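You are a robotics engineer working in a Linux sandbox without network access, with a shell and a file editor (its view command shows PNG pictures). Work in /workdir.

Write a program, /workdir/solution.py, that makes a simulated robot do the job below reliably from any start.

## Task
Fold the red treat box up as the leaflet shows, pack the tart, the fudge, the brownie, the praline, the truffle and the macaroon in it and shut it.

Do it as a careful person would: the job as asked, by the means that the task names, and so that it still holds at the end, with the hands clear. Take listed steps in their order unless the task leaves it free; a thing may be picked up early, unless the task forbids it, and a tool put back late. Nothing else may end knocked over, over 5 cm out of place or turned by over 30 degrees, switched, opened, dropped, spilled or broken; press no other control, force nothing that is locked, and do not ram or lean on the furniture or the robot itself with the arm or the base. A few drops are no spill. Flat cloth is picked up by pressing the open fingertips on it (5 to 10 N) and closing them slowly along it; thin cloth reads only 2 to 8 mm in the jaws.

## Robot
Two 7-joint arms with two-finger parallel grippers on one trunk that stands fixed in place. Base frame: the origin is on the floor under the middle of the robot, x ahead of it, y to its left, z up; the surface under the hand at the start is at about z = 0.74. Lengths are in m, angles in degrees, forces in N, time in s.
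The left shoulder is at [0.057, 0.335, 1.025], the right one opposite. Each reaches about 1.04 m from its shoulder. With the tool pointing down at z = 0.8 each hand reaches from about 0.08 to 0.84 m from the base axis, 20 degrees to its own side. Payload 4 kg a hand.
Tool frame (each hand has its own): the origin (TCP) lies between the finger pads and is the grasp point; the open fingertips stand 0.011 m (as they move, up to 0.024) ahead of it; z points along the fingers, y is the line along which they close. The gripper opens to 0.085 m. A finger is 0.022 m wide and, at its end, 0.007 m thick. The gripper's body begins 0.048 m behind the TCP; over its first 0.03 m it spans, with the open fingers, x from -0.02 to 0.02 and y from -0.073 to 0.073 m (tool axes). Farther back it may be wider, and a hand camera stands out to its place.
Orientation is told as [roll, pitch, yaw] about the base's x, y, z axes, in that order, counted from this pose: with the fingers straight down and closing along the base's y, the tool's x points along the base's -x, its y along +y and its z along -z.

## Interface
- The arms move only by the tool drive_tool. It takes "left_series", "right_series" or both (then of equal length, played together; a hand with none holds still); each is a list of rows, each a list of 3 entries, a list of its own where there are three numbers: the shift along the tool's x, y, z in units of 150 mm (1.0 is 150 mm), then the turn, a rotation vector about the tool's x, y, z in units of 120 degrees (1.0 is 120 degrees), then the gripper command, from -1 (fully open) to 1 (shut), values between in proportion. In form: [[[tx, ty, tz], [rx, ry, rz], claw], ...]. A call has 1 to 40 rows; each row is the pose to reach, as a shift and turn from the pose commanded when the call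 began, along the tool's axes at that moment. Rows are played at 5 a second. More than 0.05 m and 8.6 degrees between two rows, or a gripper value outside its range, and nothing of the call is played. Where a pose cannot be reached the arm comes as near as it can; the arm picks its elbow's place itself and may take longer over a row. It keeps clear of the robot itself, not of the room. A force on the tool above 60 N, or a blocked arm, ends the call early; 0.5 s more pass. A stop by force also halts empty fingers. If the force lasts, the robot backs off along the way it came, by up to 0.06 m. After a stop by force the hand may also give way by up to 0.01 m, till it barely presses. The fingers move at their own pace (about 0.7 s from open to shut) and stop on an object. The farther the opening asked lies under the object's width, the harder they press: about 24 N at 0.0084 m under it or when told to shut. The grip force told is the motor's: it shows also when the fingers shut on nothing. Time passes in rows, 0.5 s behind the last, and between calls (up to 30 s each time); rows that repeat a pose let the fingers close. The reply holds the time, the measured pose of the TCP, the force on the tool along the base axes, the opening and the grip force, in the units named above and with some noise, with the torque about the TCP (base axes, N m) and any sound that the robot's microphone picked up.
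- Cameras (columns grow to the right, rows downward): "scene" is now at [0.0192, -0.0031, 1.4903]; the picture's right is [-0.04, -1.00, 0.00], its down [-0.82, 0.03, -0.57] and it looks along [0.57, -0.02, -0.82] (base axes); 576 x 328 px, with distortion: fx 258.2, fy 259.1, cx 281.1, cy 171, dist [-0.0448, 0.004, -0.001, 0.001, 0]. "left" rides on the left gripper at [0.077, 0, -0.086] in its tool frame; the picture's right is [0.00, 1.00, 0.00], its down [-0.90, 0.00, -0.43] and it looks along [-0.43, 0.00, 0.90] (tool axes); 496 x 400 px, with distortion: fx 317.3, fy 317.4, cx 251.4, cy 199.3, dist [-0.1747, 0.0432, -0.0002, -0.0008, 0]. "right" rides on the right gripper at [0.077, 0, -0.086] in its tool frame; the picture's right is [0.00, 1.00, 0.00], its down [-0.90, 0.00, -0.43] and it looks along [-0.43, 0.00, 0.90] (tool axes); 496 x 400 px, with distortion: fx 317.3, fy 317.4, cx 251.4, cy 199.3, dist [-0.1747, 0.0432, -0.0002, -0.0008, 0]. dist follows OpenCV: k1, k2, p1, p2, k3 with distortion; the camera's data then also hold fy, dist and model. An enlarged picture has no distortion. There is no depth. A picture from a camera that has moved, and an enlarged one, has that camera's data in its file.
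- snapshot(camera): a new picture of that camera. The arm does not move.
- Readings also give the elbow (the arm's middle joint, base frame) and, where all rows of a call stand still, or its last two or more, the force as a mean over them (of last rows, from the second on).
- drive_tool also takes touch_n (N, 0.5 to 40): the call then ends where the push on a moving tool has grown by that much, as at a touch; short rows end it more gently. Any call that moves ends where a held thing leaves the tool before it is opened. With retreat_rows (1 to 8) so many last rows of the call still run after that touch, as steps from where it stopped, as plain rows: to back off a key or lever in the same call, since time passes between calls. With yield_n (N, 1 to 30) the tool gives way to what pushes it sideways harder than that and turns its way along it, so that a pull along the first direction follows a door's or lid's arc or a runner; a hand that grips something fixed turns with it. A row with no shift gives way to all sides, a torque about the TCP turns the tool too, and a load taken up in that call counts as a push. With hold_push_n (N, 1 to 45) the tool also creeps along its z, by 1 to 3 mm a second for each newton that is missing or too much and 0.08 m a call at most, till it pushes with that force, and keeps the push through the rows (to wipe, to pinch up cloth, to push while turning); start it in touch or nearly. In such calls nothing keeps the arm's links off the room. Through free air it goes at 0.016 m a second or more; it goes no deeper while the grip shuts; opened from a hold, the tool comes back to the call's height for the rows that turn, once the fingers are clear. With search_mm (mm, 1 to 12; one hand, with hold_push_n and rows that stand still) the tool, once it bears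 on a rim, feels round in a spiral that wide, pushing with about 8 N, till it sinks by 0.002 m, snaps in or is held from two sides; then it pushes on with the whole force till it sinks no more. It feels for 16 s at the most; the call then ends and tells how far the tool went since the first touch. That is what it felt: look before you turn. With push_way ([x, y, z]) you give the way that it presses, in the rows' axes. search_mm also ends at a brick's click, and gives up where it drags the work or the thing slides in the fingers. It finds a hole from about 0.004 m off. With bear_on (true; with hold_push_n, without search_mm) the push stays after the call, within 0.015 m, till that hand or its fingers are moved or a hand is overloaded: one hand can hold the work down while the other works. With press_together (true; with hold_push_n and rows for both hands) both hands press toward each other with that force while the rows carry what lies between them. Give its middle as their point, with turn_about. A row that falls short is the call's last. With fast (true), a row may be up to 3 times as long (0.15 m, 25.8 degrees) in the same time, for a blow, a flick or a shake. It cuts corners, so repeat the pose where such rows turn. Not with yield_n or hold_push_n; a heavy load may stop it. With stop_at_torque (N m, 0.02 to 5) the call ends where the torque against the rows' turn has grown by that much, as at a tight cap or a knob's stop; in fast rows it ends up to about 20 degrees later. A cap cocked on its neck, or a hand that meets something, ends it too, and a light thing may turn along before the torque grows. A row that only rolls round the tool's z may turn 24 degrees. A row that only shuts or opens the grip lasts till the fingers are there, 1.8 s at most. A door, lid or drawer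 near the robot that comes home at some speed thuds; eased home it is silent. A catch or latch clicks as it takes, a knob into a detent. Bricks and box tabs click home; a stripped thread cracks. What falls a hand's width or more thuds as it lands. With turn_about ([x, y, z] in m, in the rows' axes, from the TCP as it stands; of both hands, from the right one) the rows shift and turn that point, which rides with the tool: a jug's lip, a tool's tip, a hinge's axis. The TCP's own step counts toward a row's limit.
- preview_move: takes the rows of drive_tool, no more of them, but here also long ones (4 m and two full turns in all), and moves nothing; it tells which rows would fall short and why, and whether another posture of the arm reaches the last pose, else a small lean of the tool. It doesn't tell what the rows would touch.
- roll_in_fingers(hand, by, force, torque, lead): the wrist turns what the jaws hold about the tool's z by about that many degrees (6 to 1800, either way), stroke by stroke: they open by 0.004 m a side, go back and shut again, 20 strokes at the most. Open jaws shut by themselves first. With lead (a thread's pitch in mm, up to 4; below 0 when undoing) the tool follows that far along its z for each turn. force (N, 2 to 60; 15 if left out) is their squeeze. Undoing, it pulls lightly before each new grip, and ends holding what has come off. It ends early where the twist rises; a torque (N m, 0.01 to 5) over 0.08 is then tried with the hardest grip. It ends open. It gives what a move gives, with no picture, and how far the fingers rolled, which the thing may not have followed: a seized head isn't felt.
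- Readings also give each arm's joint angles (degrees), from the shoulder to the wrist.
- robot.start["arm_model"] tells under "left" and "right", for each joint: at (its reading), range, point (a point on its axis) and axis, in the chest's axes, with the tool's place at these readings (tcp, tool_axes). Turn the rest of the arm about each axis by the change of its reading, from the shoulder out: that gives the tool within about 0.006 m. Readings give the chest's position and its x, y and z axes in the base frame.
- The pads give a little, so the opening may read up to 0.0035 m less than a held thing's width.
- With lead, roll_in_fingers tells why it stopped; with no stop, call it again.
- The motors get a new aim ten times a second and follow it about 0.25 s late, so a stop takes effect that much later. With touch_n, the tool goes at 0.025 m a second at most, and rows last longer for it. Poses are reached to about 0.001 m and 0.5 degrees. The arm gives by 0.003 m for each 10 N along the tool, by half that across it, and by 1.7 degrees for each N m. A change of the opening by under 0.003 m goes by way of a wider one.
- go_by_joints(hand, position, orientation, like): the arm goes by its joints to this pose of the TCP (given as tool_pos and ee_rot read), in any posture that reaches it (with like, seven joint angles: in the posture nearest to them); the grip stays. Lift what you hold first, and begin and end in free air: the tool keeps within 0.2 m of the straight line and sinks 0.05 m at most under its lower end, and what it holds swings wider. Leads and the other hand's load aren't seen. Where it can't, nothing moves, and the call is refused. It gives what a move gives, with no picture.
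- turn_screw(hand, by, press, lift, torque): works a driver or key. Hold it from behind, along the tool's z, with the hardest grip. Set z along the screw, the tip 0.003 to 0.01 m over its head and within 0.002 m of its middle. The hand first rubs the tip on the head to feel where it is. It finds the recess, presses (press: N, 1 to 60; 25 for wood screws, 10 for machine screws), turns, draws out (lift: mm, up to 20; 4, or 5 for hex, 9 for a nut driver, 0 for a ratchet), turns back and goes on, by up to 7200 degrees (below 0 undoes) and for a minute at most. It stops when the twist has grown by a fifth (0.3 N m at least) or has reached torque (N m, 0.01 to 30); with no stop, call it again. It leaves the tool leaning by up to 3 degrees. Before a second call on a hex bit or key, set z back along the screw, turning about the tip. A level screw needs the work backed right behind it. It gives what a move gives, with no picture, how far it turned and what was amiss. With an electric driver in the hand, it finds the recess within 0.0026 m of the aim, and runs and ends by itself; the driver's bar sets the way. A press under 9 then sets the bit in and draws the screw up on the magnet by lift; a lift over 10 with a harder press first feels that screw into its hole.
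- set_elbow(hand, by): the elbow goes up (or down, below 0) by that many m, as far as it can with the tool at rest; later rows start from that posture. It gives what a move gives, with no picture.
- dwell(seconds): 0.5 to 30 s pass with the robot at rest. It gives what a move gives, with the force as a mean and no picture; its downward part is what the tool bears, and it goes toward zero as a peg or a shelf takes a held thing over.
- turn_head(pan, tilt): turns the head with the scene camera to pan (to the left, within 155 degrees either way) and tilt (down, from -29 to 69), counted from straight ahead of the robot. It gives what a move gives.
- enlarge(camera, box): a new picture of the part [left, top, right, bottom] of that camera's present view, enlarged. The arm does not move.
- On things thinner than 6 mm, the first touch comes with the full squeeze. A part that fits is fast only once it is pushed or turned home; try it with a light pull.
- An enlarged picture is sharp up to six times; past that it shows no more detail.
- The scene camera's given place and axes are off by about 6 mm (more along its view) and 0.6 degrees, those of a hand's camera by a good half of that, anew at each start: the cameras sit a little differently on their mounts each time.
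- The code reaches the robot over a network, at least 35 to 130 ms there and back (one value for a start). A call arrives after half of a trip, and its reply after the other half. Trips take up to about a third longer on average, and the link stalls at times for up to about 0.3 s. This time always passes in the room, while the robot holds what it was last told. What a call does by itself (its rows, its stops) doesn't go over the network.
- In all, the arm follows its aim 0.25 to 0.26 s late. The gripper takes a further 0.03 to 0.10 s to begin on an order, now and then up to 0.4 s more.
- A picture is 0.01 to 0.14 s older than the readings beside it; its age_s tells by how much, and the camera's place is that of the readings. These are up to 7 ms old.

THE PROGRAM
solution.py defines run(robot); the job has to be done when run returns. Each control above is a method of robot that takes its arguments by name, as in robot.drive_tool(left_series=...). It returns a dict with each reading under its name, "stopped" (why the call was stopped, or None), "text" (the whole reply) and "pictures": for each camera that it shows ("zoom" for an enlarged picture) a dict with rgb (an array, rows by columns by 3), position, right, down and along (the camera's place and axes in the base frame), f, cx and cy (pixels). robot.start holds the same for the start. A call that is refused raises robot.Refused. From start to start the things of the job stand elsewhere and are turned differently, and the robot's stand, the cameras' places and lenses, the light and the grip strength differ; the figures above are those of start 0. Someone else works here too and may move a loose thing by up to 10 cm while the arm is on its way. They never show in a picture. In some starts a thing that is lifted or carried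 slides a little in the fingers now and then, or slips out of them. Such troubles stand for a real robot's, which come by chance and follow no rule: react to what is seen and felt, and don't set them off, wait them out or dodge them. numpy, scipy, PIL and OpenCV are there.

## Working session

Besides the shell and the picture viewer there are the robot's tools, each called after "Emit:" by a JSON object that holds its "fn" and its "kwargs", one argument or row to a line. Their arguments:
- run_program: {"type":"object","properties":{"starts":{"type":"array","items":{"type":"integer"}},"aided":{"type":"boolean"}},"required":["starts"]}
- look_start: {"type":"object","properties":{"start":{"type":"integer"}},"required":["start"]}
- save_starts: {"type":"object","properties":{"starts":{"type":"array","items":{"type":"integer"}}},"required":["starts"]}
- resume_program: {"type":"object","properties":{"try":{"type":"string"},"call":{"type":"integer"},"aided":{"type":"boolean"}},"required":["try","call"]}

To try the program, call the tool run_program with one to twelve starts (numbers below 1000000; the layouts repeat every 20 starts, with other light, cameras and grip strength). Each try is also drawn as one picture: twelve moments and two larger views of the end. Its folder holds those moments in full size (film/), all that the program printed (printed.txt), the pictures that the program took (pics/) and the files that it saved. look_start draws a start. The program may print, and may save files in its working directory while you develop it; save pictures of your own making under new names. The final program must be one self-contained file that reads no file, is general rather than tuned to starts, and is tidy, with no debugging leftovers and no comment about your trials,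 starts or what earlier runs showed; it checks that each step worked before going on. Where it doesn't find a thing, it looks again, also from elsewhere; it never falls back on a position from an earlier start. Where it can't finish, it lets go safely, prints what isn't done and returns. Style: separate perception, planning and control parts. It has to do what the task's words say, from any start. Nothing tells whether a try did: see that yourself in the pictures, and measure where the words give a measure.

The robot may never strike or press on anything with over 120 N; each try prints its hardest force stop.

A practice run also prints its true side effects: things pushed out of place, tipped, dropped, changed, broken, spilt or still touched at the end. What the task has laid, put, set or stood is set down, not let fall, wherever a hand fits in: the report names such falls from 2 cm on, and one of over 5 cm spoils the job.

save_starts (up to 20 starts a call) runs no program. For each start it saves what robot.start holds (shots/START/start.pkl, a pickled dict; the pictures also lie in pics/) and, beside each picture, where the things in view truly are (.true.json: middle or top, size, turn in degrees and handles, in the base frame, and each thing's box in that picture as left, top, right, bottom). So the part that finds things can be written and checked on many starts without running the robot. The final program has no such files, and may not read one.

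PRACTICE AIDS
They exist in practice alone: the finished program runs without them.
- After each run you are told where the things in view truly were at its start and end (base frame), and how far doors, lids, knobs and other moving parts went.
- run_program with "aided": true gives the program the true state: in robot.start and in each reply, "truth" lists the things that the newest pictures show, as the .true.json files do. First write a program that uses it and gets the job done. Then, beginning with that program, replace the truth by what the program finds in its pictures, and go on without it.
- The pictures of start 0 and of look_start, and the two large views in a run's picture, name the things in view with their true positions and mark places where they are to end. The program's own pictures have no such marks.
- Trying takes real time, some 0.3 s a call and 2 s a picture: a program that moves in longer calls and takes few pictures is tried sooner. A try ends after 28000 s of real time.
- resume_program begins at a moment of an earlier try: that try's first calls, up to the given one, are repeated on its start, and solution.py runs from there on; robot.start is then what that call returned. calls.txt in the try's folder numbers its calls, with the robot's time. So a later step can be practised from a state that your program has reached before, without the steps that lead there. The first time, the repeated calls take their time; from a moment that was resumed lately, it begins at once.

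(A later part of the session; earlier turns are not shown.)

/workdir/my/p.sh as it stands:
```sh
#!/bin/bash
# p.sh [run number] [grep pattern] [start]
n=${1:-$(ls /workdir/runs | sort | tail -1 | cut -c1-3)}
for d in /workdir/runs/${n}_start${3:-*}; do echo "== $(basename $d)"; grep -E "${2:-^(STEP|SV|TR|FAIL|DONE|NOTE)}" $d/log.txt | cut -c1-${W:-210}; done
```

```bash
cd /workdir && cat > my/r.sh <<'E'
#!/bin/bash
# compact roll log: r.sh run start
/workdir/my/p.sh $1 . $2 | grep -E "^==|roll_inner|raise_front|heard" | sed -E 's/ R\([^)]*\)F\([^)]*\)//; s/(fbe|nbe|fs|ns|ffe|nfe|bw)=[0-9-]* //g; s/roll_inner_wall //; s/ t[0-9]+ / /' | cut -c1-130
E
chmod +x my/r.sh; for s in 12 2 4 15; do my/r.sh 047 $s; done
```

```text
== 047_start12
  raise_front #126 L(2,125,77)F(2,2,1) | fw=67 iw=26 wt=12 box(-0,0,-0)
  #127 L(-0,82,67)F(-1,1,4)w43.0g1 | fw=90 iw=39 wt=30 box(-0,0,-0)
  #128 L(-0,84,57)F(1,-2,4)w36.8g2 | fw=86 iw=44 wt=47 box(-0,0,-0)
  #129 L(-0,86,52)F(0,0,3)w31.2g2 | fw=87 iw=38 wt=61 box(-0,0,-0) stopped in row 2 (left hand): the held thing left the tool; the
  #130 L(-0,87,52)F(-1,-1,4)w30.8g1 | fw=86 iw=37 wt=64 box(-0,0,-0)
  #131 L(0,87,46)F(-1,-0,5)w27.4g2 | fw=87 iw=40 wt=75 box(-0,0,-0)
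  #132 L(0,88,42)F(1,0,2)w24.7g5 | fw=88 iw=38 wt=89 box(-0,0,-0) stopped in row 2 (left hand): the held thing left the tool; the 
  #133 L(0,88,42)F(0,-1,4)w24.7g5 | fw=88 iw=38 wt=89 box(-0,0,-0)
  #134 L(-0,87,36)F(1,-1,0)w24.7g4 | fw=88 iw=42 wt=96 box(-0,0,-0) stopped in row 2 (left hand): the held thing left the tool; th
  #135 L(-0,87,36)F(-1,-0,4)w24.7g4 | fw=88 iw=42 wt=97 box(-0,0,-0)
  #136 L(2,82,14)F(0,-1,2)w34.7g1 | fw=89 iw=52 wt=97 box(-0,0,-0)
  #137 L(-0,86,11)F(2,-0,0)w26.3g2 | fw=89 iw=63 wt=97 box(-0,0,-0) stopped in row 2 (left hand): the held thing left the tool; th
  #138 L(1,86,11)F(-3,0,0)w26.3g2 | fw=89 iw=62 wt=97 box(-0,0,-0)
  #139 L(1,91,12)F(-1,3,2)w15.3g22 | fw=89 iw=98 wt=73 box(-0,0,-0)
  #140 L(1,94,13)F(1,2,-2)w9.3g20 | fw=90 iw=110 wt=70 box(-0,1,-0)
  #141 L(-0,95,20)F(2,4,-7)w9.3g21 | fw=90 iw=109 wt=71 box(-0,1,1)
  #142 L(1,95,12)F(-6,10,24)w9.4g20 | fw=90 iw=100 wt=80 box(-0,1,1) heard: click, click
== 047_start2
  raise_front #146 L(1,126,75)F(-1,2,2) | fw=67 iw=25 wt=13 box(-0,-1,0)
  #147 L(-0,82,67)F(-1,1,3)w42.8g1 | fw=91 iw=39 wt=29 box(-0,-1,0)
  #148 L(0,83,58)F(-2,-1,6)w36.8g2 | fw=86 iw=43 wt=45 box(-0,-1,0)
  #149 L(0,87,51)F(-1,-0,7)w32.1g2 | fw=84 iw=43 wt=60 box(-0,-1,0)
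  #150 L(0,87,48)F(-0,-3,10)w28.8g6 | fw=85 iw=56 wt=57 box(-0,-1,0)
  #151 L(0,87,40)F(1,-1,2)w24.4g3 | fw=88 iw=83 wt=54 box(-0,-1,0) stopped in row 2 (left hand): the held thing left the tool; the
  #152 L(0,87,40)F(-0,-2,2)w23.9g2 | fw=88 iw=83 wt=54 box(-0,-1,0)
  #153 L(-1,88,39)F(-0,-2,0)w24.1g4 | fw=87 iw=87 wt=53 box(-0,0,0) stopped in row 2 (left hand): the held thing left the tool; th
  #154 L(1,87,37)F(1,-1,0)w24.1g3 | fw=88 iw=90 wt=54 box(-0,0,0) stopped in row 2 (left hand): the held thing left the tool; the 
  #155 L(0,82,17)F(1,-2,2)w34.9g1 | fw=88 iw=95 wt=54 box(-0,0,0)
  #156 L(0,85,11)F(1,-2,1)w26.3g1 | fw=89 iw=105 wt=55 box(-0,0,0)
  #157 L(-0,93,9)F(1,4,-2)w9.0g20 | fw=90 iw=121 wt=59 box(-0,0,0)
  #158 L(-0,93,20)F(1,4,-6)w9.0g20 | fw=90 iw=120 wt=60 box(-0,0,0)
  #159 L(0,94,13)F(-7,12,29)w9.0g20 | fw=90 iw=119 wt=61 box(-0,0,0)
  #160 L(0,93,11)F(-8,13,38)w9.7g20 | fw=90 iw=111 wt=69 box(-0,0,0)
  #160 L(0,93,11)F(-8,13,38)w9.7g20 | fw=90 iw=111 wt=69 box(-0,0,0)
FAIL Failure('a move was refused: 46.0 is not a number from 1 to 45') roll_inner_wall:1317 <- fold_front:1324 <- dev_run:1612 J 94
== 047_start4
  raise_front #120 L(-1,124,76)F(-0,1,1) | fw=69 iw=27 wt=11 box(0,0,0)
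  #121 L(1,82,67)F(-0,1,4)w41.9g0 | fw=90 iw=42 wt=28 box(0,0,0)
  #122 L(0,84,57)F(2,-2,4)w36.5g2 | fw=87 iw=55 wt=36 box(0,0,0)
  #123 L(0,85,54)F(-0,0,3)w31.1g2 | fw=88 iw=65 wt=34 box(0,0,0) stopped in row 2 (left hand): the held thing left the tool; the c
  #124 L(1,86,52)F(-1,0,6)w30.8g2 | fw=87 iw=68 wt=36 box(0,0,0)
  #125 L(1,88,47)F(1,1,2)w26.4g5 | fw=87 iw=85 wt=35 box(0,0,0) stopped in row 2 (left hand): the held thing left the tool; the co
  #126 L(1,87,49)F(-1,2,7)w27.6g3 | fw=87 iw=81 wt=33 box(0,0,0)
  #127 L(0,87,43)F(-1,2,2)w23.4g4 | fw=90 iw=98 wt=34 box(0,0,0) stopped in row 2 (left hand): the held thing left the tool; the c
  #128 L(0,87,43)F(-1,1,5)w23.4g3 | fw=90 iw=99 wt=33 box(0,0,0)
  #129 L(1,88,33)F(1,-2,5)w22.8g2 | fw=89 iw=114 wt=35 box(0,0,0)
  #130 L(-1,82,12)F(-0,-3,-1)w34.9g2 | fw=89 iw=117 wt=30 box(0,0,0)
  #131 L(-1,85,10)F(-2,-3,0)w27.2g3 | fw=90 iw=128 wt=29 box(0,0,0)
  #132 L(-0,95,9)F(-4,4,-6)w9.0g38 | fw=90 iw=122 wt=57 box(1,1,-1)
  #133 L(1,94,22)F(2,2,-12)w9.4g38 | fw=90 iw=121 wt=59 box(1,1,-1)
  #134 L(1,95,13)F(-13,14,29)w9.3g37 | fw=90 iw=120 wt=60 box(1,1,-1)
  #135 L(2,95,13)F(-17,17,40)w9.3g38 | fw=90 iw=119 wt=61 box(1,1,-1)
  #135 L(2,95,13)F(-17,17,40)w9.3g38 | fw=90 iw=119 wt=61 box(1,1,-1)
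FAIL Failure('a move was refused: 46.0 is not a number from 1 to 45') roll_inner_wall:1317 <- fold_front:1324 <- dev_run:1612 J 79
== 047_start15
  raise_front #132 L(-0,124,76)F(1,2,2) | fw=69 iw=25 wt=11 box(-2,0,-0)
  #133 L(1,84,66)F(0,1,4)w42.9g1 | fw=90 iw=40 wt=30 box(-2,0,-0)
  #134 L(1,83,58)F(2,-1,5)w36.2g2 | fw=88 iw=43 wt=43 box(-2,0,-0)
  #135 L(1,87,52)F(-0,1,4)w31.1g2 | fw=86 iw=39 wt=61 box(-2,0,-0) stopped in row 2 (left hand): the held thing left the tool; the
  #136 L(1,86,52)F(0,0,5)w31.1g3 | fw=87 iw=38 wt=61 box(-2,0,-0)
  #137 L(1,86,49)F(-1,0,9)w27.3g4 | fw=89 iw=44 wt=65 box(-2,0,-0)
  #138 L(1,88,43)F(1,-0,3)w27.1g2 | fw=87 iw=35 wt=85 box(-2,0,-0) stopped in row 2 (left hand): the held thing left the tool; the
  #139 L(1,89,43)F(-1,0,6)w24.0g4 | fw=88 iw=38 wt=88 box(-2,0,-0)
  #140 L(0,87,35)F(2,-0,-1)w24.0g5 | fw=89 iw=44 wt=96 box(-2,0,-0) stopped in row 2 (left hand): the held thing left the tool; th
  #141 L(0,87,35)F(1,-1,4)w24.0g4 | fw=89 iw=44 wt=97 box(-2,0,-0)
  #142 L(0,83,14)F(0,0,2)w32.8g2 | fw=89 iw=54 wt=97 box(-2,0,-0)
  #143 L(0,86,12)F(-0,3,4)w25.9g4 | fw=89 iw=62 wt=97 box(-2,0,-0)
  #144 L(0,94,13)F(-0,10,8)w9.2g22 | fw=90 iw=110 wt=70 box(-2,0,-0)
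  #145 L(1,95,15)F(4,5,-5)w9.2g45 | fw=90 iw=108 wt=72 box(-2,1,1)
  #146 L(1,94,13)F(-6,18,29)w9.2g45 | fw=90 iw=108 wt=72 box(-2,1,1)
  #147 L(1,94,13)F(-8,19,40)w9.2g44 | fw=90 iw=106 wt=74 box(-2,1,1)
  #147 L(1,94,13)F(-8,19,40)w9.2g44 | fw=90 iw=106 wt=74 box(-2,1,1)
FAIL Failure('a move was refused: 46.0 is not a number from 1 to 45') roll_inner_wall:1317 <- fold_front:1324 <- dev_run:1612 J 84
```

```bash
cd /workdir && ls && wc -l src/*.py
```

```text
__pycache__
my
pics
runs
shots
solution.py
src
start0
  119 src/a_geometry.py
  151 src/b_model.py
  405 src/c_perception.py
  228 src/d_planning.py
   96 src/dev.py
  141 src/e_control.py
  475 src/f_job.py
 1615 total
```

```bash
cd /workdir && cat src/f_job.py
```

```text
# ======================================================================================
# The job
# ======================================================================================

REST = {"left": (0.40, 0.29, 0.27), "right": (0.36, -0.55, 0.27)}
OVER_WALLS = 0.09
DRAG_FORCE = 18.0
FRONT = ("front wall", "wall top", "inner wall")


class Job:
    def __init__(self, robot):
        self.hands = Hands(robot)
        self.eyes = Eyes(robot, self.hands)
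        self.box = Box(Frame([0.5, -0.15, ROUGH_TABLE_HEIGHT], 0))
        self.table = None
        self.treats = dict.fromkeys(TREATS)  # where each was last seen

    @property
    def frame(self):
        return self.box.frame

    # ---------------------------------------------------------------- means

    def survey(self, search=None, *hands):
        """Look at the box; what is packed in it goes along if it has moved."""
        packed, before = self.packed(), self.frame
        self.box = self.eyes.survey(self.box, search or {}, hands)
        for name, place in packed.items():
            self.treats[name] = Frame(self.frame.point(before.local(place.origin)), place.yaw + self.frame.yaw - before.yaw)

    def packed(self):
        return {name: place for name, place in self.treats.items() if place and self.box.encloses(place.origin)}

    def move(self, hand, *poses, **options):
        return self.hands.move(**{hand: list(poses)}, **options)

    def raised(self, pose, height=OVER_WALLS):
        return pose.at_height(max(pose.tip[2], self.frame.origin[2] + height))

    def way_to(self, hand, pose, height=OVER_WALLS):
        """Up, across and down to a pose."""
        return [self.raised(self.hands.aim[hand], height), self.raised(pose, height), pose]

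    def rest_pose(self, hand):
        return Frame([0, 0, self.frame.origin[2]], 0).pose(REST[hand])

    def hold(self, hand, spot, lean, others=()):
        """Set a fingertip on a flat part of the box and press it to the table."""
        for _ in range(3):
            tilt = lean_in_reach(hand, self.frame, [*spot, 0], lean, others=others)
            self.move(hand, *self.way_to(hand, self.frame.pose([*spot, OVER_WALLS], lean=tilt))[:2])
            self.survey(None, hand)
            if norm(self.frame.local(self.hands.aim[hand].tip)[:2] - spot) < 0.015:
                down = self.frame.pose([*spot, CARD + tip_droop(tilt) - 0.001], lean=tilt)
                self.move(hand, self.raised(down), down.moved(UP * 0.01), down)
                return
        raise Failure("the box does not keep still")

    def bear(self, hand, sideways=(0, 0), force=32.0):
        """Bear down with the holding hand, leaning against a push that is to come."""
        span = norm(self.hands.aim[hand].wrist - SHOULDER[hand])
        force = min(force, float(np.interp(span, [0.55, 0.68], [32, 27])))
        self.hands.press({hand: self.frame.way([*sideways, -force])})
        self.move(hand, self.hands.aim[hand], push=-UP * force, bear_on=True)

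    def let_go(self, hand):
        self.hands.press({hand: np.zeros(3)}, tolerance=4.0)
        self.move(hand, self.hands.aim[hand].moved(UP * 0.015), self.raised(self.hands.aim[hand]), slack=0.04)

    # ---------------------------------------------------------------- getting ready

    def find_blank(self):
        hands, eyes = self.hands, self.eyes
        for hand in ("right", "left"):
            hands.swing(hand, self.rest_pose(hand))
        hands.call("turn_head", pan=-4, tilt=57)
        for attempt in range(3):
            try:
                self.box = find_box(eyes.snap("scene"), self.box, 0.35, 180)
                self.box = eyes.calibrate([eyes.zoom_on(self.box)], self.box)
                self.box = eyes.calibrate(self.look_over_blank(), self.box)
                self.table = Table(eyes.wide, self.box)
                return
            except Failure:
                if attempt == 2:
                    raise
                hands.move(**{hand: self.way_to(hand, self.rest_pose(hand).moved(UP * 0.04)) for hand in REST})

    def look_over_blank(self):
        """Views of the blank from the head and from both hands; the table's height is felt as well."""
        hands, views = self.hands, [self.eyes.zoom_on(self.box)]
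        for height, turned in ((0.22, 90), (0.13, 0)):
            poses = {}
            for hand, side, y in (("left", 1, 0.12), ("right", -1, -0.19)):
                lean = lean_in_reach(hand, self.frame, [0, y, height])
                poses[hand] = self.frame.pose([0, y, height], 180 - side * turned - self.frame.yaw, lean)
            hands.move(**{hand: [pose] for hand, pose in poses.items()})
            views += [self.eyes.snap(hand) for hand in poses]
        self.move("right", hands.aim["right"].at_height(self.frame.origin[2] + 0.02))
        if not hands.touch("right", -UP * 0.04):
            raise Failure("the table is not where it seems to be")
        pose = hands.aim["right"]
        height = pose.tip[2] - np.abs(pose.axes[2, :2]) @ (HALF_FINGER, 0.0075) - CARD + 0.0005
        self.box = Box(Frame([*self.frame.origin[:2], height], self.frame.yaw))
        return views

    def slide_blank(self):
        """Draw the blank with two fingertips to where there is room to fold it."""
        for _ in range(5):
            goal = choose_work_place(self.table, self.frame)
            if goal is None:
                return
            self.drag(goal)
            self.box = self.eyes.locate(self.box, list(PANELS), 0.2)
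        if norm(self.frame.origin - goal.origin) > 0.025:
            raise Failure("the blank does not slide")

    def drag(self, goal):
        hands, frame, path = self.hands, self.frame, drag_path(self.frame, goal)
        backs = np.array([[0, y, 0] for y in (-0.28, -0.25, -0.22, -0.19, -0.12)])
        back = backs[np.argmax(np.append(self.table.support(frame.point(backs))[:-1] > 0.04, True))]
        ways = {}
        for hand, spot, side in (("left", vec(0, 0.18, 0), 1), ("right", back, -1)):
            lean = lean_in_reach(hand, goal, goal.local([step.point(spot) for step in path]), (-8, 10 * side))
            spot = spot + UP * (CARD + tip_droop(lean) - 0.001)
            way = [Pose(step.point(spot), goal.tool(180, lean)) for step in path]
            ways[hand] = way + [way[-1].moved(unit(way[-1].tip - way[0].tip + UP * 1e-4) * DRAG_FORCE * GIVE / 2)]
        hands.move(**{hand: self.way_to(hand, way[0], 0.05) for hand, way in ways.items()})
        hands.press({hand: -UP * DRAG_FORCE for hand in ways}, tolerance=4.0)
        hands.move(**{hand: [pose.at_height(hands.aim[hand].tip[2]) for pose in way[1:]] for hand, way in ways.items()},
                   step=0.02, slack=0.04)
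        hands.press({hand: np.zeros(3) for hand in ways}, tolerance=4.0)
        hands.move(**{hand: [hands.aim[hand].moved(UP * 0.015), self.raised(hands.aim[hand], 0.12)] for hand in ways},
                   slack=0.04)

    # ---------------------------------------------------------------- folding

    def pry(self, hand, spot, out, yaw, lean, radius, top, push):
        """Raise a flat panel a little by the friction of a fingertip that presses against its edge."""
        hands, inward = self.hands, -self.frame.way(out)
        self.move(hand, *self.way_to(hand, self.frame.pose(spot + UP * (0.005 + tip_droop(lean)), yaw, lean)))
        hands.touch(hand, -UP * 0.008)
        self.move(hand, *[hands.aim[hand].moved(-UP * min(0.0005 * row, 0.0015)) for row in range(1, 7)], push=inward * push)
        start = hands.aim[hand].moved(UP * max(0.0, hands.force(hand)[2]) * GIVE / 2)
        arc = [start.moved(radius * (inward * (1 - cosd(a)) + UP * sind(a))) for a in np.linspace(0, top, 7)]
        self.move(hand, *arc, push=(inward * cosd(top / 3) - UP * sind(top / 3)) * push)
        start = hands.aim[hand]
        off = -inward * ((spot - self.frame.local(start.tip)) @ out + 0.002)
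        self.move(hand, *[start.moved(off * share - UP * 0.006 * share) for share in (0.35, 0.7, 1.0, 1.0)], slack=0.03)

    def crease(self, flap, angle):
        """Fold a panel far over and keep it there, so that it springs back to upright."""
        way, start = flap.creasing(self.frame, angle), self.hands.aim["right"]
        self.move("right", *([way[0].at_height(start.tip[2])] if norm(start.tip - way[0].tip) > 0.02 else []), *way, slack=0.02)
        self.hands.settle("right", way[-1], tries=4)
        self.hands.call("dwell", seconds=5)
        off = [Pose(self.frame.point(flap.fold + flap.out * out + UP * up), way[6].axes) for out, up in ((0.035, 0.05), (0.05, OVER_WALLS))]
        self.move("right", *way[:-5:-1], *off)

    def fold_up(self, name, pry_along, crease_along, angle, enough):
        """With the left hand holding its parent down, stand a panel up with the right one."""
        flap = Flap(name, pry_along)
        ears = {ear: (-40, 15) for ear, panel in PANELS.items() if panel.parent == name}
        push = 14.0
        for _ in range(7):
            if self.box.angles[name] < 8:
                self.bear("left", flap.out[:2] * push / 2)
                self.pry("right", flap.beside(0.006, 0), flap.out, flap.yaw,
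                         flap.lean(self.frame, [flap.beside(0.01, 0), flap.behind(45)]), flap.length, 42, push)
                self.survey({name: (0, 45)}, "right")
                push = min(push + 2, 18)
            else:
                self.crease(Flap(name, crease_along), angle)
                self.survey({name: (0, 110), **ears}, "right")
                angle += 3
            if self.box.angles[name] >= enough:
                return
        raise Failure("the %s does not stay up" % name)

    def fold_sides(self):
        self.hold("left", (0, 0.058), (-10, 22), Flap("near side", 0.03).creasing(self.frame, 30)
                  + Flap("near side", -0.04).creasing(self.frame, 150))
        for side in SIDES.values():
            self.fold_up(side + " side", 0.03, -0.04, 154, 84)

    def fold_ear(self, hand, sx, sy, lean=(0, 0)):
        name = "%s %s ear" % (SIDES[sx], ENDS[sy])
        for last in (162, 166, 170):
            def at(*angles):
                return [behind_ear(self.frame, hand, sx, sy, angle, lean) for angle in angles]

            first = min(-30.0, self.box.angles[name] - 20) if self.box.angles[name] < 40 else self.box.angles[name] - 35
            self.move(hand, *self.way_to(hand, *at(first)), *at(*np.linspace(first, last, 11)[1:]), *at(last))
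            self.move(hand, *at(140, 110, 80, 50), self.raised(*at(50)))
            self.survey({SIDES[sx] + " side": (70, 100), name: (-40, 130)}, hand)
            if self.box.angles[name] >= 72:
                return
        raise Failure("the %s does not stay in" % name)

    def straighten_side(self, sx):
        """Nudge a side that leans out, since it would lift its ear into the way of the inner wall."""
        name = SIDES[sx] + " side"
        for x in (0.1015, 0.099):
            if self.box.angles[name] >= 88:
                return
            lean = lean_in_reach("left", self.frame, [sx * 0.125, 0.07, 0.035], (0, 12), (0.4, 1.0))
            x -= sx * 0.021 * np.tan(np.radians(lean[0])) * (sx * lean[0] < 0)
            off, on = (self.frame.pose([sx * out, 0.07, 0.035], lean=lean) for out in (x + 0.023, x))
            self.move("left", *self.way_to("left", off), on, on)
            self.move("left", off, self.raised(off))
            self.survey({name: (70, 100)}, "left")

    def fold_ears(self):
        self.bear("left", force=20.0)
        for sx in (1, -1):
            self.fold_ear("right", sx, -1)
        self.let_go("left")
        self.move("left", self.frame.pose([0, 0.16, 0.1], lean=(0, 10)))
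        self.hold("right", (0, -0.056), (0, -20))
        self.bear("right", force=20.0)
        for sx, lean in ((1, (-8, 8)), (-1, (0, 0))):
            self.fold_ear("left", sx, 1, lean)
            self.straighten_side(sx)

    def catch_front(self):
        """Pry the end of the inner wall off the table."""
        end = PANELS["inner wall"].corners[2, 1]
        for push in (14.0, 15.0, 16.5, 18.0):
            self.bear("right", (0, push / 2))
            self.pry("left", vec(0, end + HALF_FINGER + 0.006, 0), vec(0, 1, 0), 270, (0, 0), 0.06, 48, push)
            self.box = self.box.folded(dict.fromkeys(FRONT, 0.0))
            self.survey({"front wall": (0, 15), "wall top": (0, 15), "inner wall": (-10, 30)}, "left")
            if self.box.point("inner wall", [0, end, 0])[2] - self.frame.origin[2] > 0.009:
                return
        raise Failure("the front wall does not come off the table")

    def raise_front(self):
        def at(angle, roll=90, lag=0.018):
            spot = [0, HALF_DEPTH + 0.108 * cosd(angle) + 0.0105 + (90 - roll) * 0.00006, max(0.003, 0.112 * sind(angle) - lag)]
            return self.frame.pose(spot, 180 + roll, lean_in_reach("left", self.frame, spot, ease=(1.0, 0.7)))

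        self.move("left", self.frame.pose([0, 0.231, 0.02], 270), self.frame.pose([0, 0.2245, 0.003], 270),
                  *[at(angle) for angle in (11, 15, 20, 26, 32, 40, 48, 56)],
                  at(64, 65, 0.022), at(72, 40, 0.027), at(79, 15, 0.032), at(84, 0, 0.036))

    def roll_inner_wall(self):
        """Turn the inner wall over the ears with the jaws as a fork, pinch it home and press its tabs in."""
        hands, frame = self.hands, self.frame
        along = lean_in_reach("left", frame, [0, 0.085, 0.01], ease=(1.0, 0.01))[0]

        def jaws(inner, outer, height, lean=0):
            return astride_front(frame, inner, outer, height, (along, lean))

        for way in ([(0.105, 0.112, 0.090, 12), (0.087, 0.108, 0.092, 20), (0.073, 0.105, 0.083, 20), (0.065, 0.104, 0.072, 22)],
                    [(0.0685, 0.102, 0.0625, 22)] * 2,
                    [(0.073, 0.101, 0.056, 22)] * 2,
                    [(0.076, 0.1005, 0.050, 22)] * 2,
                    [(0.078, 0.0995, 0.044, 20)] * 2,
                    [(0.077, 0.0995, 0.036, 14)] * 2,
                    [(0.0715, 0.0985, 0.028, 8), (0.0665, 0.0985, 0.020, 3), (0.0645, 0.0985, 0.016)],
                    [(0.0685, 0.098, 0.011), (0.0725, 0.098, 0.011)],
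                    [(0.0785, 0.0975, 0.011)] + [(0.0895, 0.0895, 0.012)] * 4):
            if self.move("left", *[jaws(*stage) for stage in way], slack=0.025):
                self.move("left", *[jaws(*way[-1])] * 2, slack=0.025)
        for _ in range(4):
            if hands.width("left") > 0.012:
                self.move("left", *[hands.aim["left"].moved(frame.way([0, 0.004, 0.002]))] * 3, slack=0.025)
        palm_on_wall = frame.pose([0, 0.0915, 0.024], lean=(-40, 0))
        self.move("left", frame.pose([0, 0.0915, 0.016], lean=(min(along, -15), 0)), palm_on_wall, palm_on_wall, slack=0.03)
        for force in (30, 40, 46):
            if hands.clicks < 2:
                self.move("left", *[hands.aim["left"]] * 6, push=-UP * force)
        hands.press({"left": np.zeros(3)})
        return hands.clicks >= 2

    def fold_front(self):
        self.catch_front()
        self.raise_front()
        if not self.roll_inner_wall():
            raise Failure("the inner wall's tabs do not click home")
        self.box = self.box.folded({"front wall": 90.0, "wall top": 82.0, "inner wall": 98.0,
                                    "near front ear": 90.0, "far front ear": 90.0})
        self.let_go("right")
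        self.survey()
        shift = slide_forward(self.table, self.frame)
        self.move("left", self.hands.aim["left"].moved(shift), step=0.02)
        self.box = Box(Frame(self.frame.origin + shift, self.frame.yaw), self.box.angles)
        opened = self.hands.aim["left"].opened(0.03)
        self.move("left", opened, opened, opened.moved(UP * 0.005), slack=0.03)
        self.hands.move(left=[self.raised(opened)], right=[self.frame.pose([-0.1, -0.34, 0.1])])
        self.hands.call("set_elbow", hand="left", by=0.2)

    def fold_wings(self):
        self.hold("left", (0, -0.2), (-10, 22), Flap("near wing", -0.24).creasing(self.frame, 145))
        for side in SIDES.values():
            self.fold_up(side + " wing", -0.24, -0.29, 144, 79)
        self.move("right", self.frame.pose([0.1, -0.35, 0.1]))
        self.fold_up("flap", 0, 0, 143, 77)

    def raise_back(self):
        """Lift the lid by its flap until a finger fits under it, then push it up till the back wall stands."""
        self.let_go("left")
        self.hold("left", (0, 0.02), (0, 15))
        self.bear("left", force=20.0)
        for _ in range(3):
            frame = self.frame
            self.move("right", *self.way_to("right", holding_flap(frame, 0, 0.04, -0.04)), holding_flap(frame, 0, 0.04))
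            self.move("right", *[holding_flap(frame, 0, 0)] * 3)
            self.move("right", *[holding_flap(frame, rise, 0) for rise in np.linspace(10, 60, 6)])
            self.hands.call("dwell", seconds=3)
            self.move("right", *[holding_flap(frame, rise, 0) for rise in (50, 40, 30)])
            self.move("right", *[holding_flap(frame, 30, 0.04)] * 3, holding_flap(frame, 30, 0.04, -0.02))
            self.move("right", frame.pose([0, -0.33, 0.18], 135), frame.pose([0, -0.39, 0.12], 90, (0, -LID_LEAN)))
            self.survey({"back wall": (0, 40), "lid": (-20, 20), "flap": (60, 100)}, "right")
            if self.lid_rise() > 9:
                break
        else:
            raise Failure("the lid does not come off the table")
        self.move("right", self.frame.pose([0, -0.365, 0.02], 90, (0, -LID_LEAN)))
        up = [under_lid_end(self.frame, rise) for rise in (9, 16, 22, 30, 40, 50, 58)]
        up += [on_lid(self.frame, swing, 0.158) for swing in (65, 75, 85, 95)]
        self.move("right", *up)
        self.hands.call("dwell", seconds=3)
        self.move("right", *up[-2:1:-1], self.frame.pose([0, -0.39, 0.06], 90, (0, -LID_LEAN)))
        self.survey({"back wall": (10, 80), "lid": (-25, 30)}, "right")
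        if self.box.angles["back wall"] < 20:
            raise Failure("the back wall does not stay raised")
        self.let_go("left")

    def lid_rise(self):
        """How steeply the lid's end is seen from the foot of the back wall."""
        end = self.frame.local(self.box.point("lid", [0, FLAP_FOLD, CARD / 2]))
        return np.degrees(np.arctan2(end[2] - CARD / 2, -HALF_DEPTH - end[1]))

    # ---------------------------------------------------------------- packing

    def note_treats(self, view, middle, reach, sought):
        """Bring the places of the treats up to date from a view; tell whether it shows the sought one."""
        known = {name: place for name, place in self.packed().items() if name != sought}
        expected = {name: place for name, place in self.treats.items() if name not in known}
        seen = name_blobs(find_blobs(view, self.box, self.table, middle, reach, known), expected, self.box)
        self.treats.update(seen)
        return sought in seen

    def look_from(self, point, height):
        """The left hand's view from above a point; the fingers stand open, out of the way."""
        spot = Frame([*point[:2], self.frame.origin[2]], 0)
        pose = spot.pose([0, 0, height], lean=lean_in_reach("left", spot, [0, 0, height]), opening=MAX_OPENING)
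        self.move("left", self.raised(self.hands.aim["left"]), pose)
        return self.eyes.snap("left")

    def search_for(self, name):
        """Look over the whole table for a treat, from ever other places."""
        area = np.array([[x, y, self.frame.origin[2]] for x in (0.2, 0.82) for y in (-0.18, 0.46)])
        for spot in (REST["left"], (0.33, 0.08), self.frame.origin, (0.6, 0.05), (0.6, 0.3)):
            from_hand = self.look_from(spot, 0.25)
            self.eyes.snap("scene")
            for view in (self.eyes.zoom(area), from_hand, self.eyes.wide):
                if self.note_treats(view, vec(0.52, 0.08), 0.42, name):
                    return True
        return False

    def plan_transfer(self, name):
        others = {other: place for other, place in self.treats.items() if place and other != name}
        return Transfer(TREATS[name], self.treats[name], self.frame, self.table, others)

    def approach(self, name, transfer):
        """Hover over a treat and look at it from close by; tell whether it is there."""
        last = self.treats[name]
        hover = gripping(transfer.grasp, transfer.pitch, MAX_OPENING).at_height(self.frame.origin[2] + OVER_WALLS)
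        self.move("left", *self.way_to("left", hover))
        self.survey()
        if not (self.note_treats(self.eyes.snap("left"), last.origin, 0.17, name)
                or self.note_treats(self.look_from(last.origin + vec(0.03, 0, 0), 0.18), last.origin, 0.2, name)):
            self.treats[name] = None
            return False
        return norm(self.treats[name].origin - last.origin) < 0.03

    def pick(self, treat, transfer):
        """Close the jaws gently on a treat; tell whether they hold it."""
        hands = self.hands
        around = gripping(transfer.grasp, transfer.pitch, treat.width + TAKING_PLAY)
        self.move("left", self.raised(around), around.moved(UP * 0.07))
        hands.touch("left", around.tip - hands.aim["left"].tip)
        if norm(hands.aim["left"].tip - around.tip) < 0.004:
            self.move("left", *[around.opened(treat.grip)] * 4)
            if hands.holds("left") and hands.width("left") < treat.width + 0.005:
                return True
            self.move("left", around, around)
        self.move("left", self.raised(hands.aim["left"]))
        return False

    def put(self, name, transfer):
        """Carry the held treat into the box and set it down there."""
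        hands, treat, start = self.hands, TREATS[name], transfer.grasp
        self.treats[name] = None
        for _ in range(3):
            if self.move("left", *transfer.carrying(self.frame, start, treat.grip)):
                break
            down = gripping(transfer.slot, transfer.pitch, treat.grip)
            hands.touch("left", down.tip - UP * 0.004 - hands.aim["left"].tip)
            if hands.aim["left"].tip[2] < down.tip[2] + 0.012 or not hands.holds("left"):
                break
            self.move("left", self.raised(hands.aim["left"]))
            self.survey(None, "left")
            start, (_, transfer.slot) = transfer.slot, choose_slot(treat, transfer.pitch, self.frame, self.packed())
        else:
            raise Failure("there is no room for the %s" % name)
        self.move("left", *[hands.aim["left"].opened(treat.width + LEAVING_PLAY)] * 3)
        if self.box.encloses(hands.aim["left"].tip):
            self.treats[name] = transfer.slot

    def check_in_box(self, view, name):
        if not self.note_treats(view, self.frame.origin, 0.17, name):
            self.treats[name] = None

    def pack_treat(self, name):
        treat = TREATS[name]
        for _ in range(8):
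            if not self.treats[name] and not self.search_for(name):
                raise Failure("the %s is not to be seen" % name)
            transfer = self.plan_transfer(name)
            in_its_slot = norm(transfer.slot.origin - transfer.grasp.origin) < 0.012
            if lies_clear(treat, self.treats[name], self.frame) and (in_its_slot or transfer.gap < 0):
                return
            if self.approach(name, transfer):
                transfer = self.plan_transfer(name)
                if self.pick(treat, transfer):
                    self.put(name, transfer)
                    self.check_in_box(self.look_from(self.frame.origin, 0.135), name)
        raise Failure("the %s does not get into the box" % name)

    def pack(self):
        for name in TREATS:
            self.pack_treat(name)
        view = self.look_from(self.frame.origin, 0.135)
        for name in TREATS:
            self.check_in_box(view, name)
        for name in TREATS:
            if name not in self.packed():
                self.pack_treat(name)
        self.move("left", self.hands.aim["left"].opened(0.0))

    # ---------------------------------------------------------------- shutting

    def shut_lid(self):
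        """The right hand swings the lid over; the left one keeps the box from sliding and tucks the flap in."""
        self.survey({"back wall": (10, 80), "lid": (-25, 30)})
        frame = self.frame

        def left(y, z, lean):
            return frame.pose([0, y, z], lean=(0, lean))

        self.move("left", *self.way_to("left", left(0.125, 0.075, 30)), left(0.114, 0.04, 30), left(0.1055, 0.04, 30))
        self.move("right", *[under_lid_end(frame, rise) for rise in (22, 30, 38, 48, 58)],
                  *[on_lid(frame, swing, 0.158) for swing in (65, 75, 85)],
                  *[on_lid(frame, *stage) for stage in ((95, 0.14), (105, 0.11), (115, 0.085))])
        self.move("right", *[on_lid(frame, *stage) for stage in ((124, 0.075), (133, 0.07), (142, 0.06), (150, 0.055), (158, 0.05))
                             for _ in range(2)])
        self.move("left", left(0.128, 0.045, 25), left(0.1235, 0.066, 25), *[left(y, 0.066, 25) for y in (0.1035, 0.0935, 0.0855, 0.0855)])
        self.move("right", *[on_lid(frame, swing, 0.05) for swing in (164, 164, 168, 168, 172, 172)], slack=0.025)
        self.move("left", left(0.0985, 0.068, 25), left(0.16, 0.08, 25))
        self.move("right", on_lid(frame, 176, 0.05), on_lid(frame, 176, 0.05), slack=0.025)
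        self.hands.press({"right": np.zeros(3)})
        self.move("right", self.hands.aim["right"].moved(UP * 0.03), on_lid(frame, 168, 0.15), on_lid(frame, 176, 0.15), slack=0.025)
        self.move("right", *[self.hands.aim["right"]] * 8, push=-UP * 8)
        self.hands.call("dwell", seconds=4)
        self.let_go("right")
        self.hands.move(**{hand: self.way_to(hand, self.rest_pose(hand)) for hand in REST})
        self.box = self.box.folded(dict.fromkeys(PANELS, 90.0))
        self.survey()
        log('NOTE red beyond', red_beyond(self.eyes.zoom_on(self.box), self.box) * 1e6)
```

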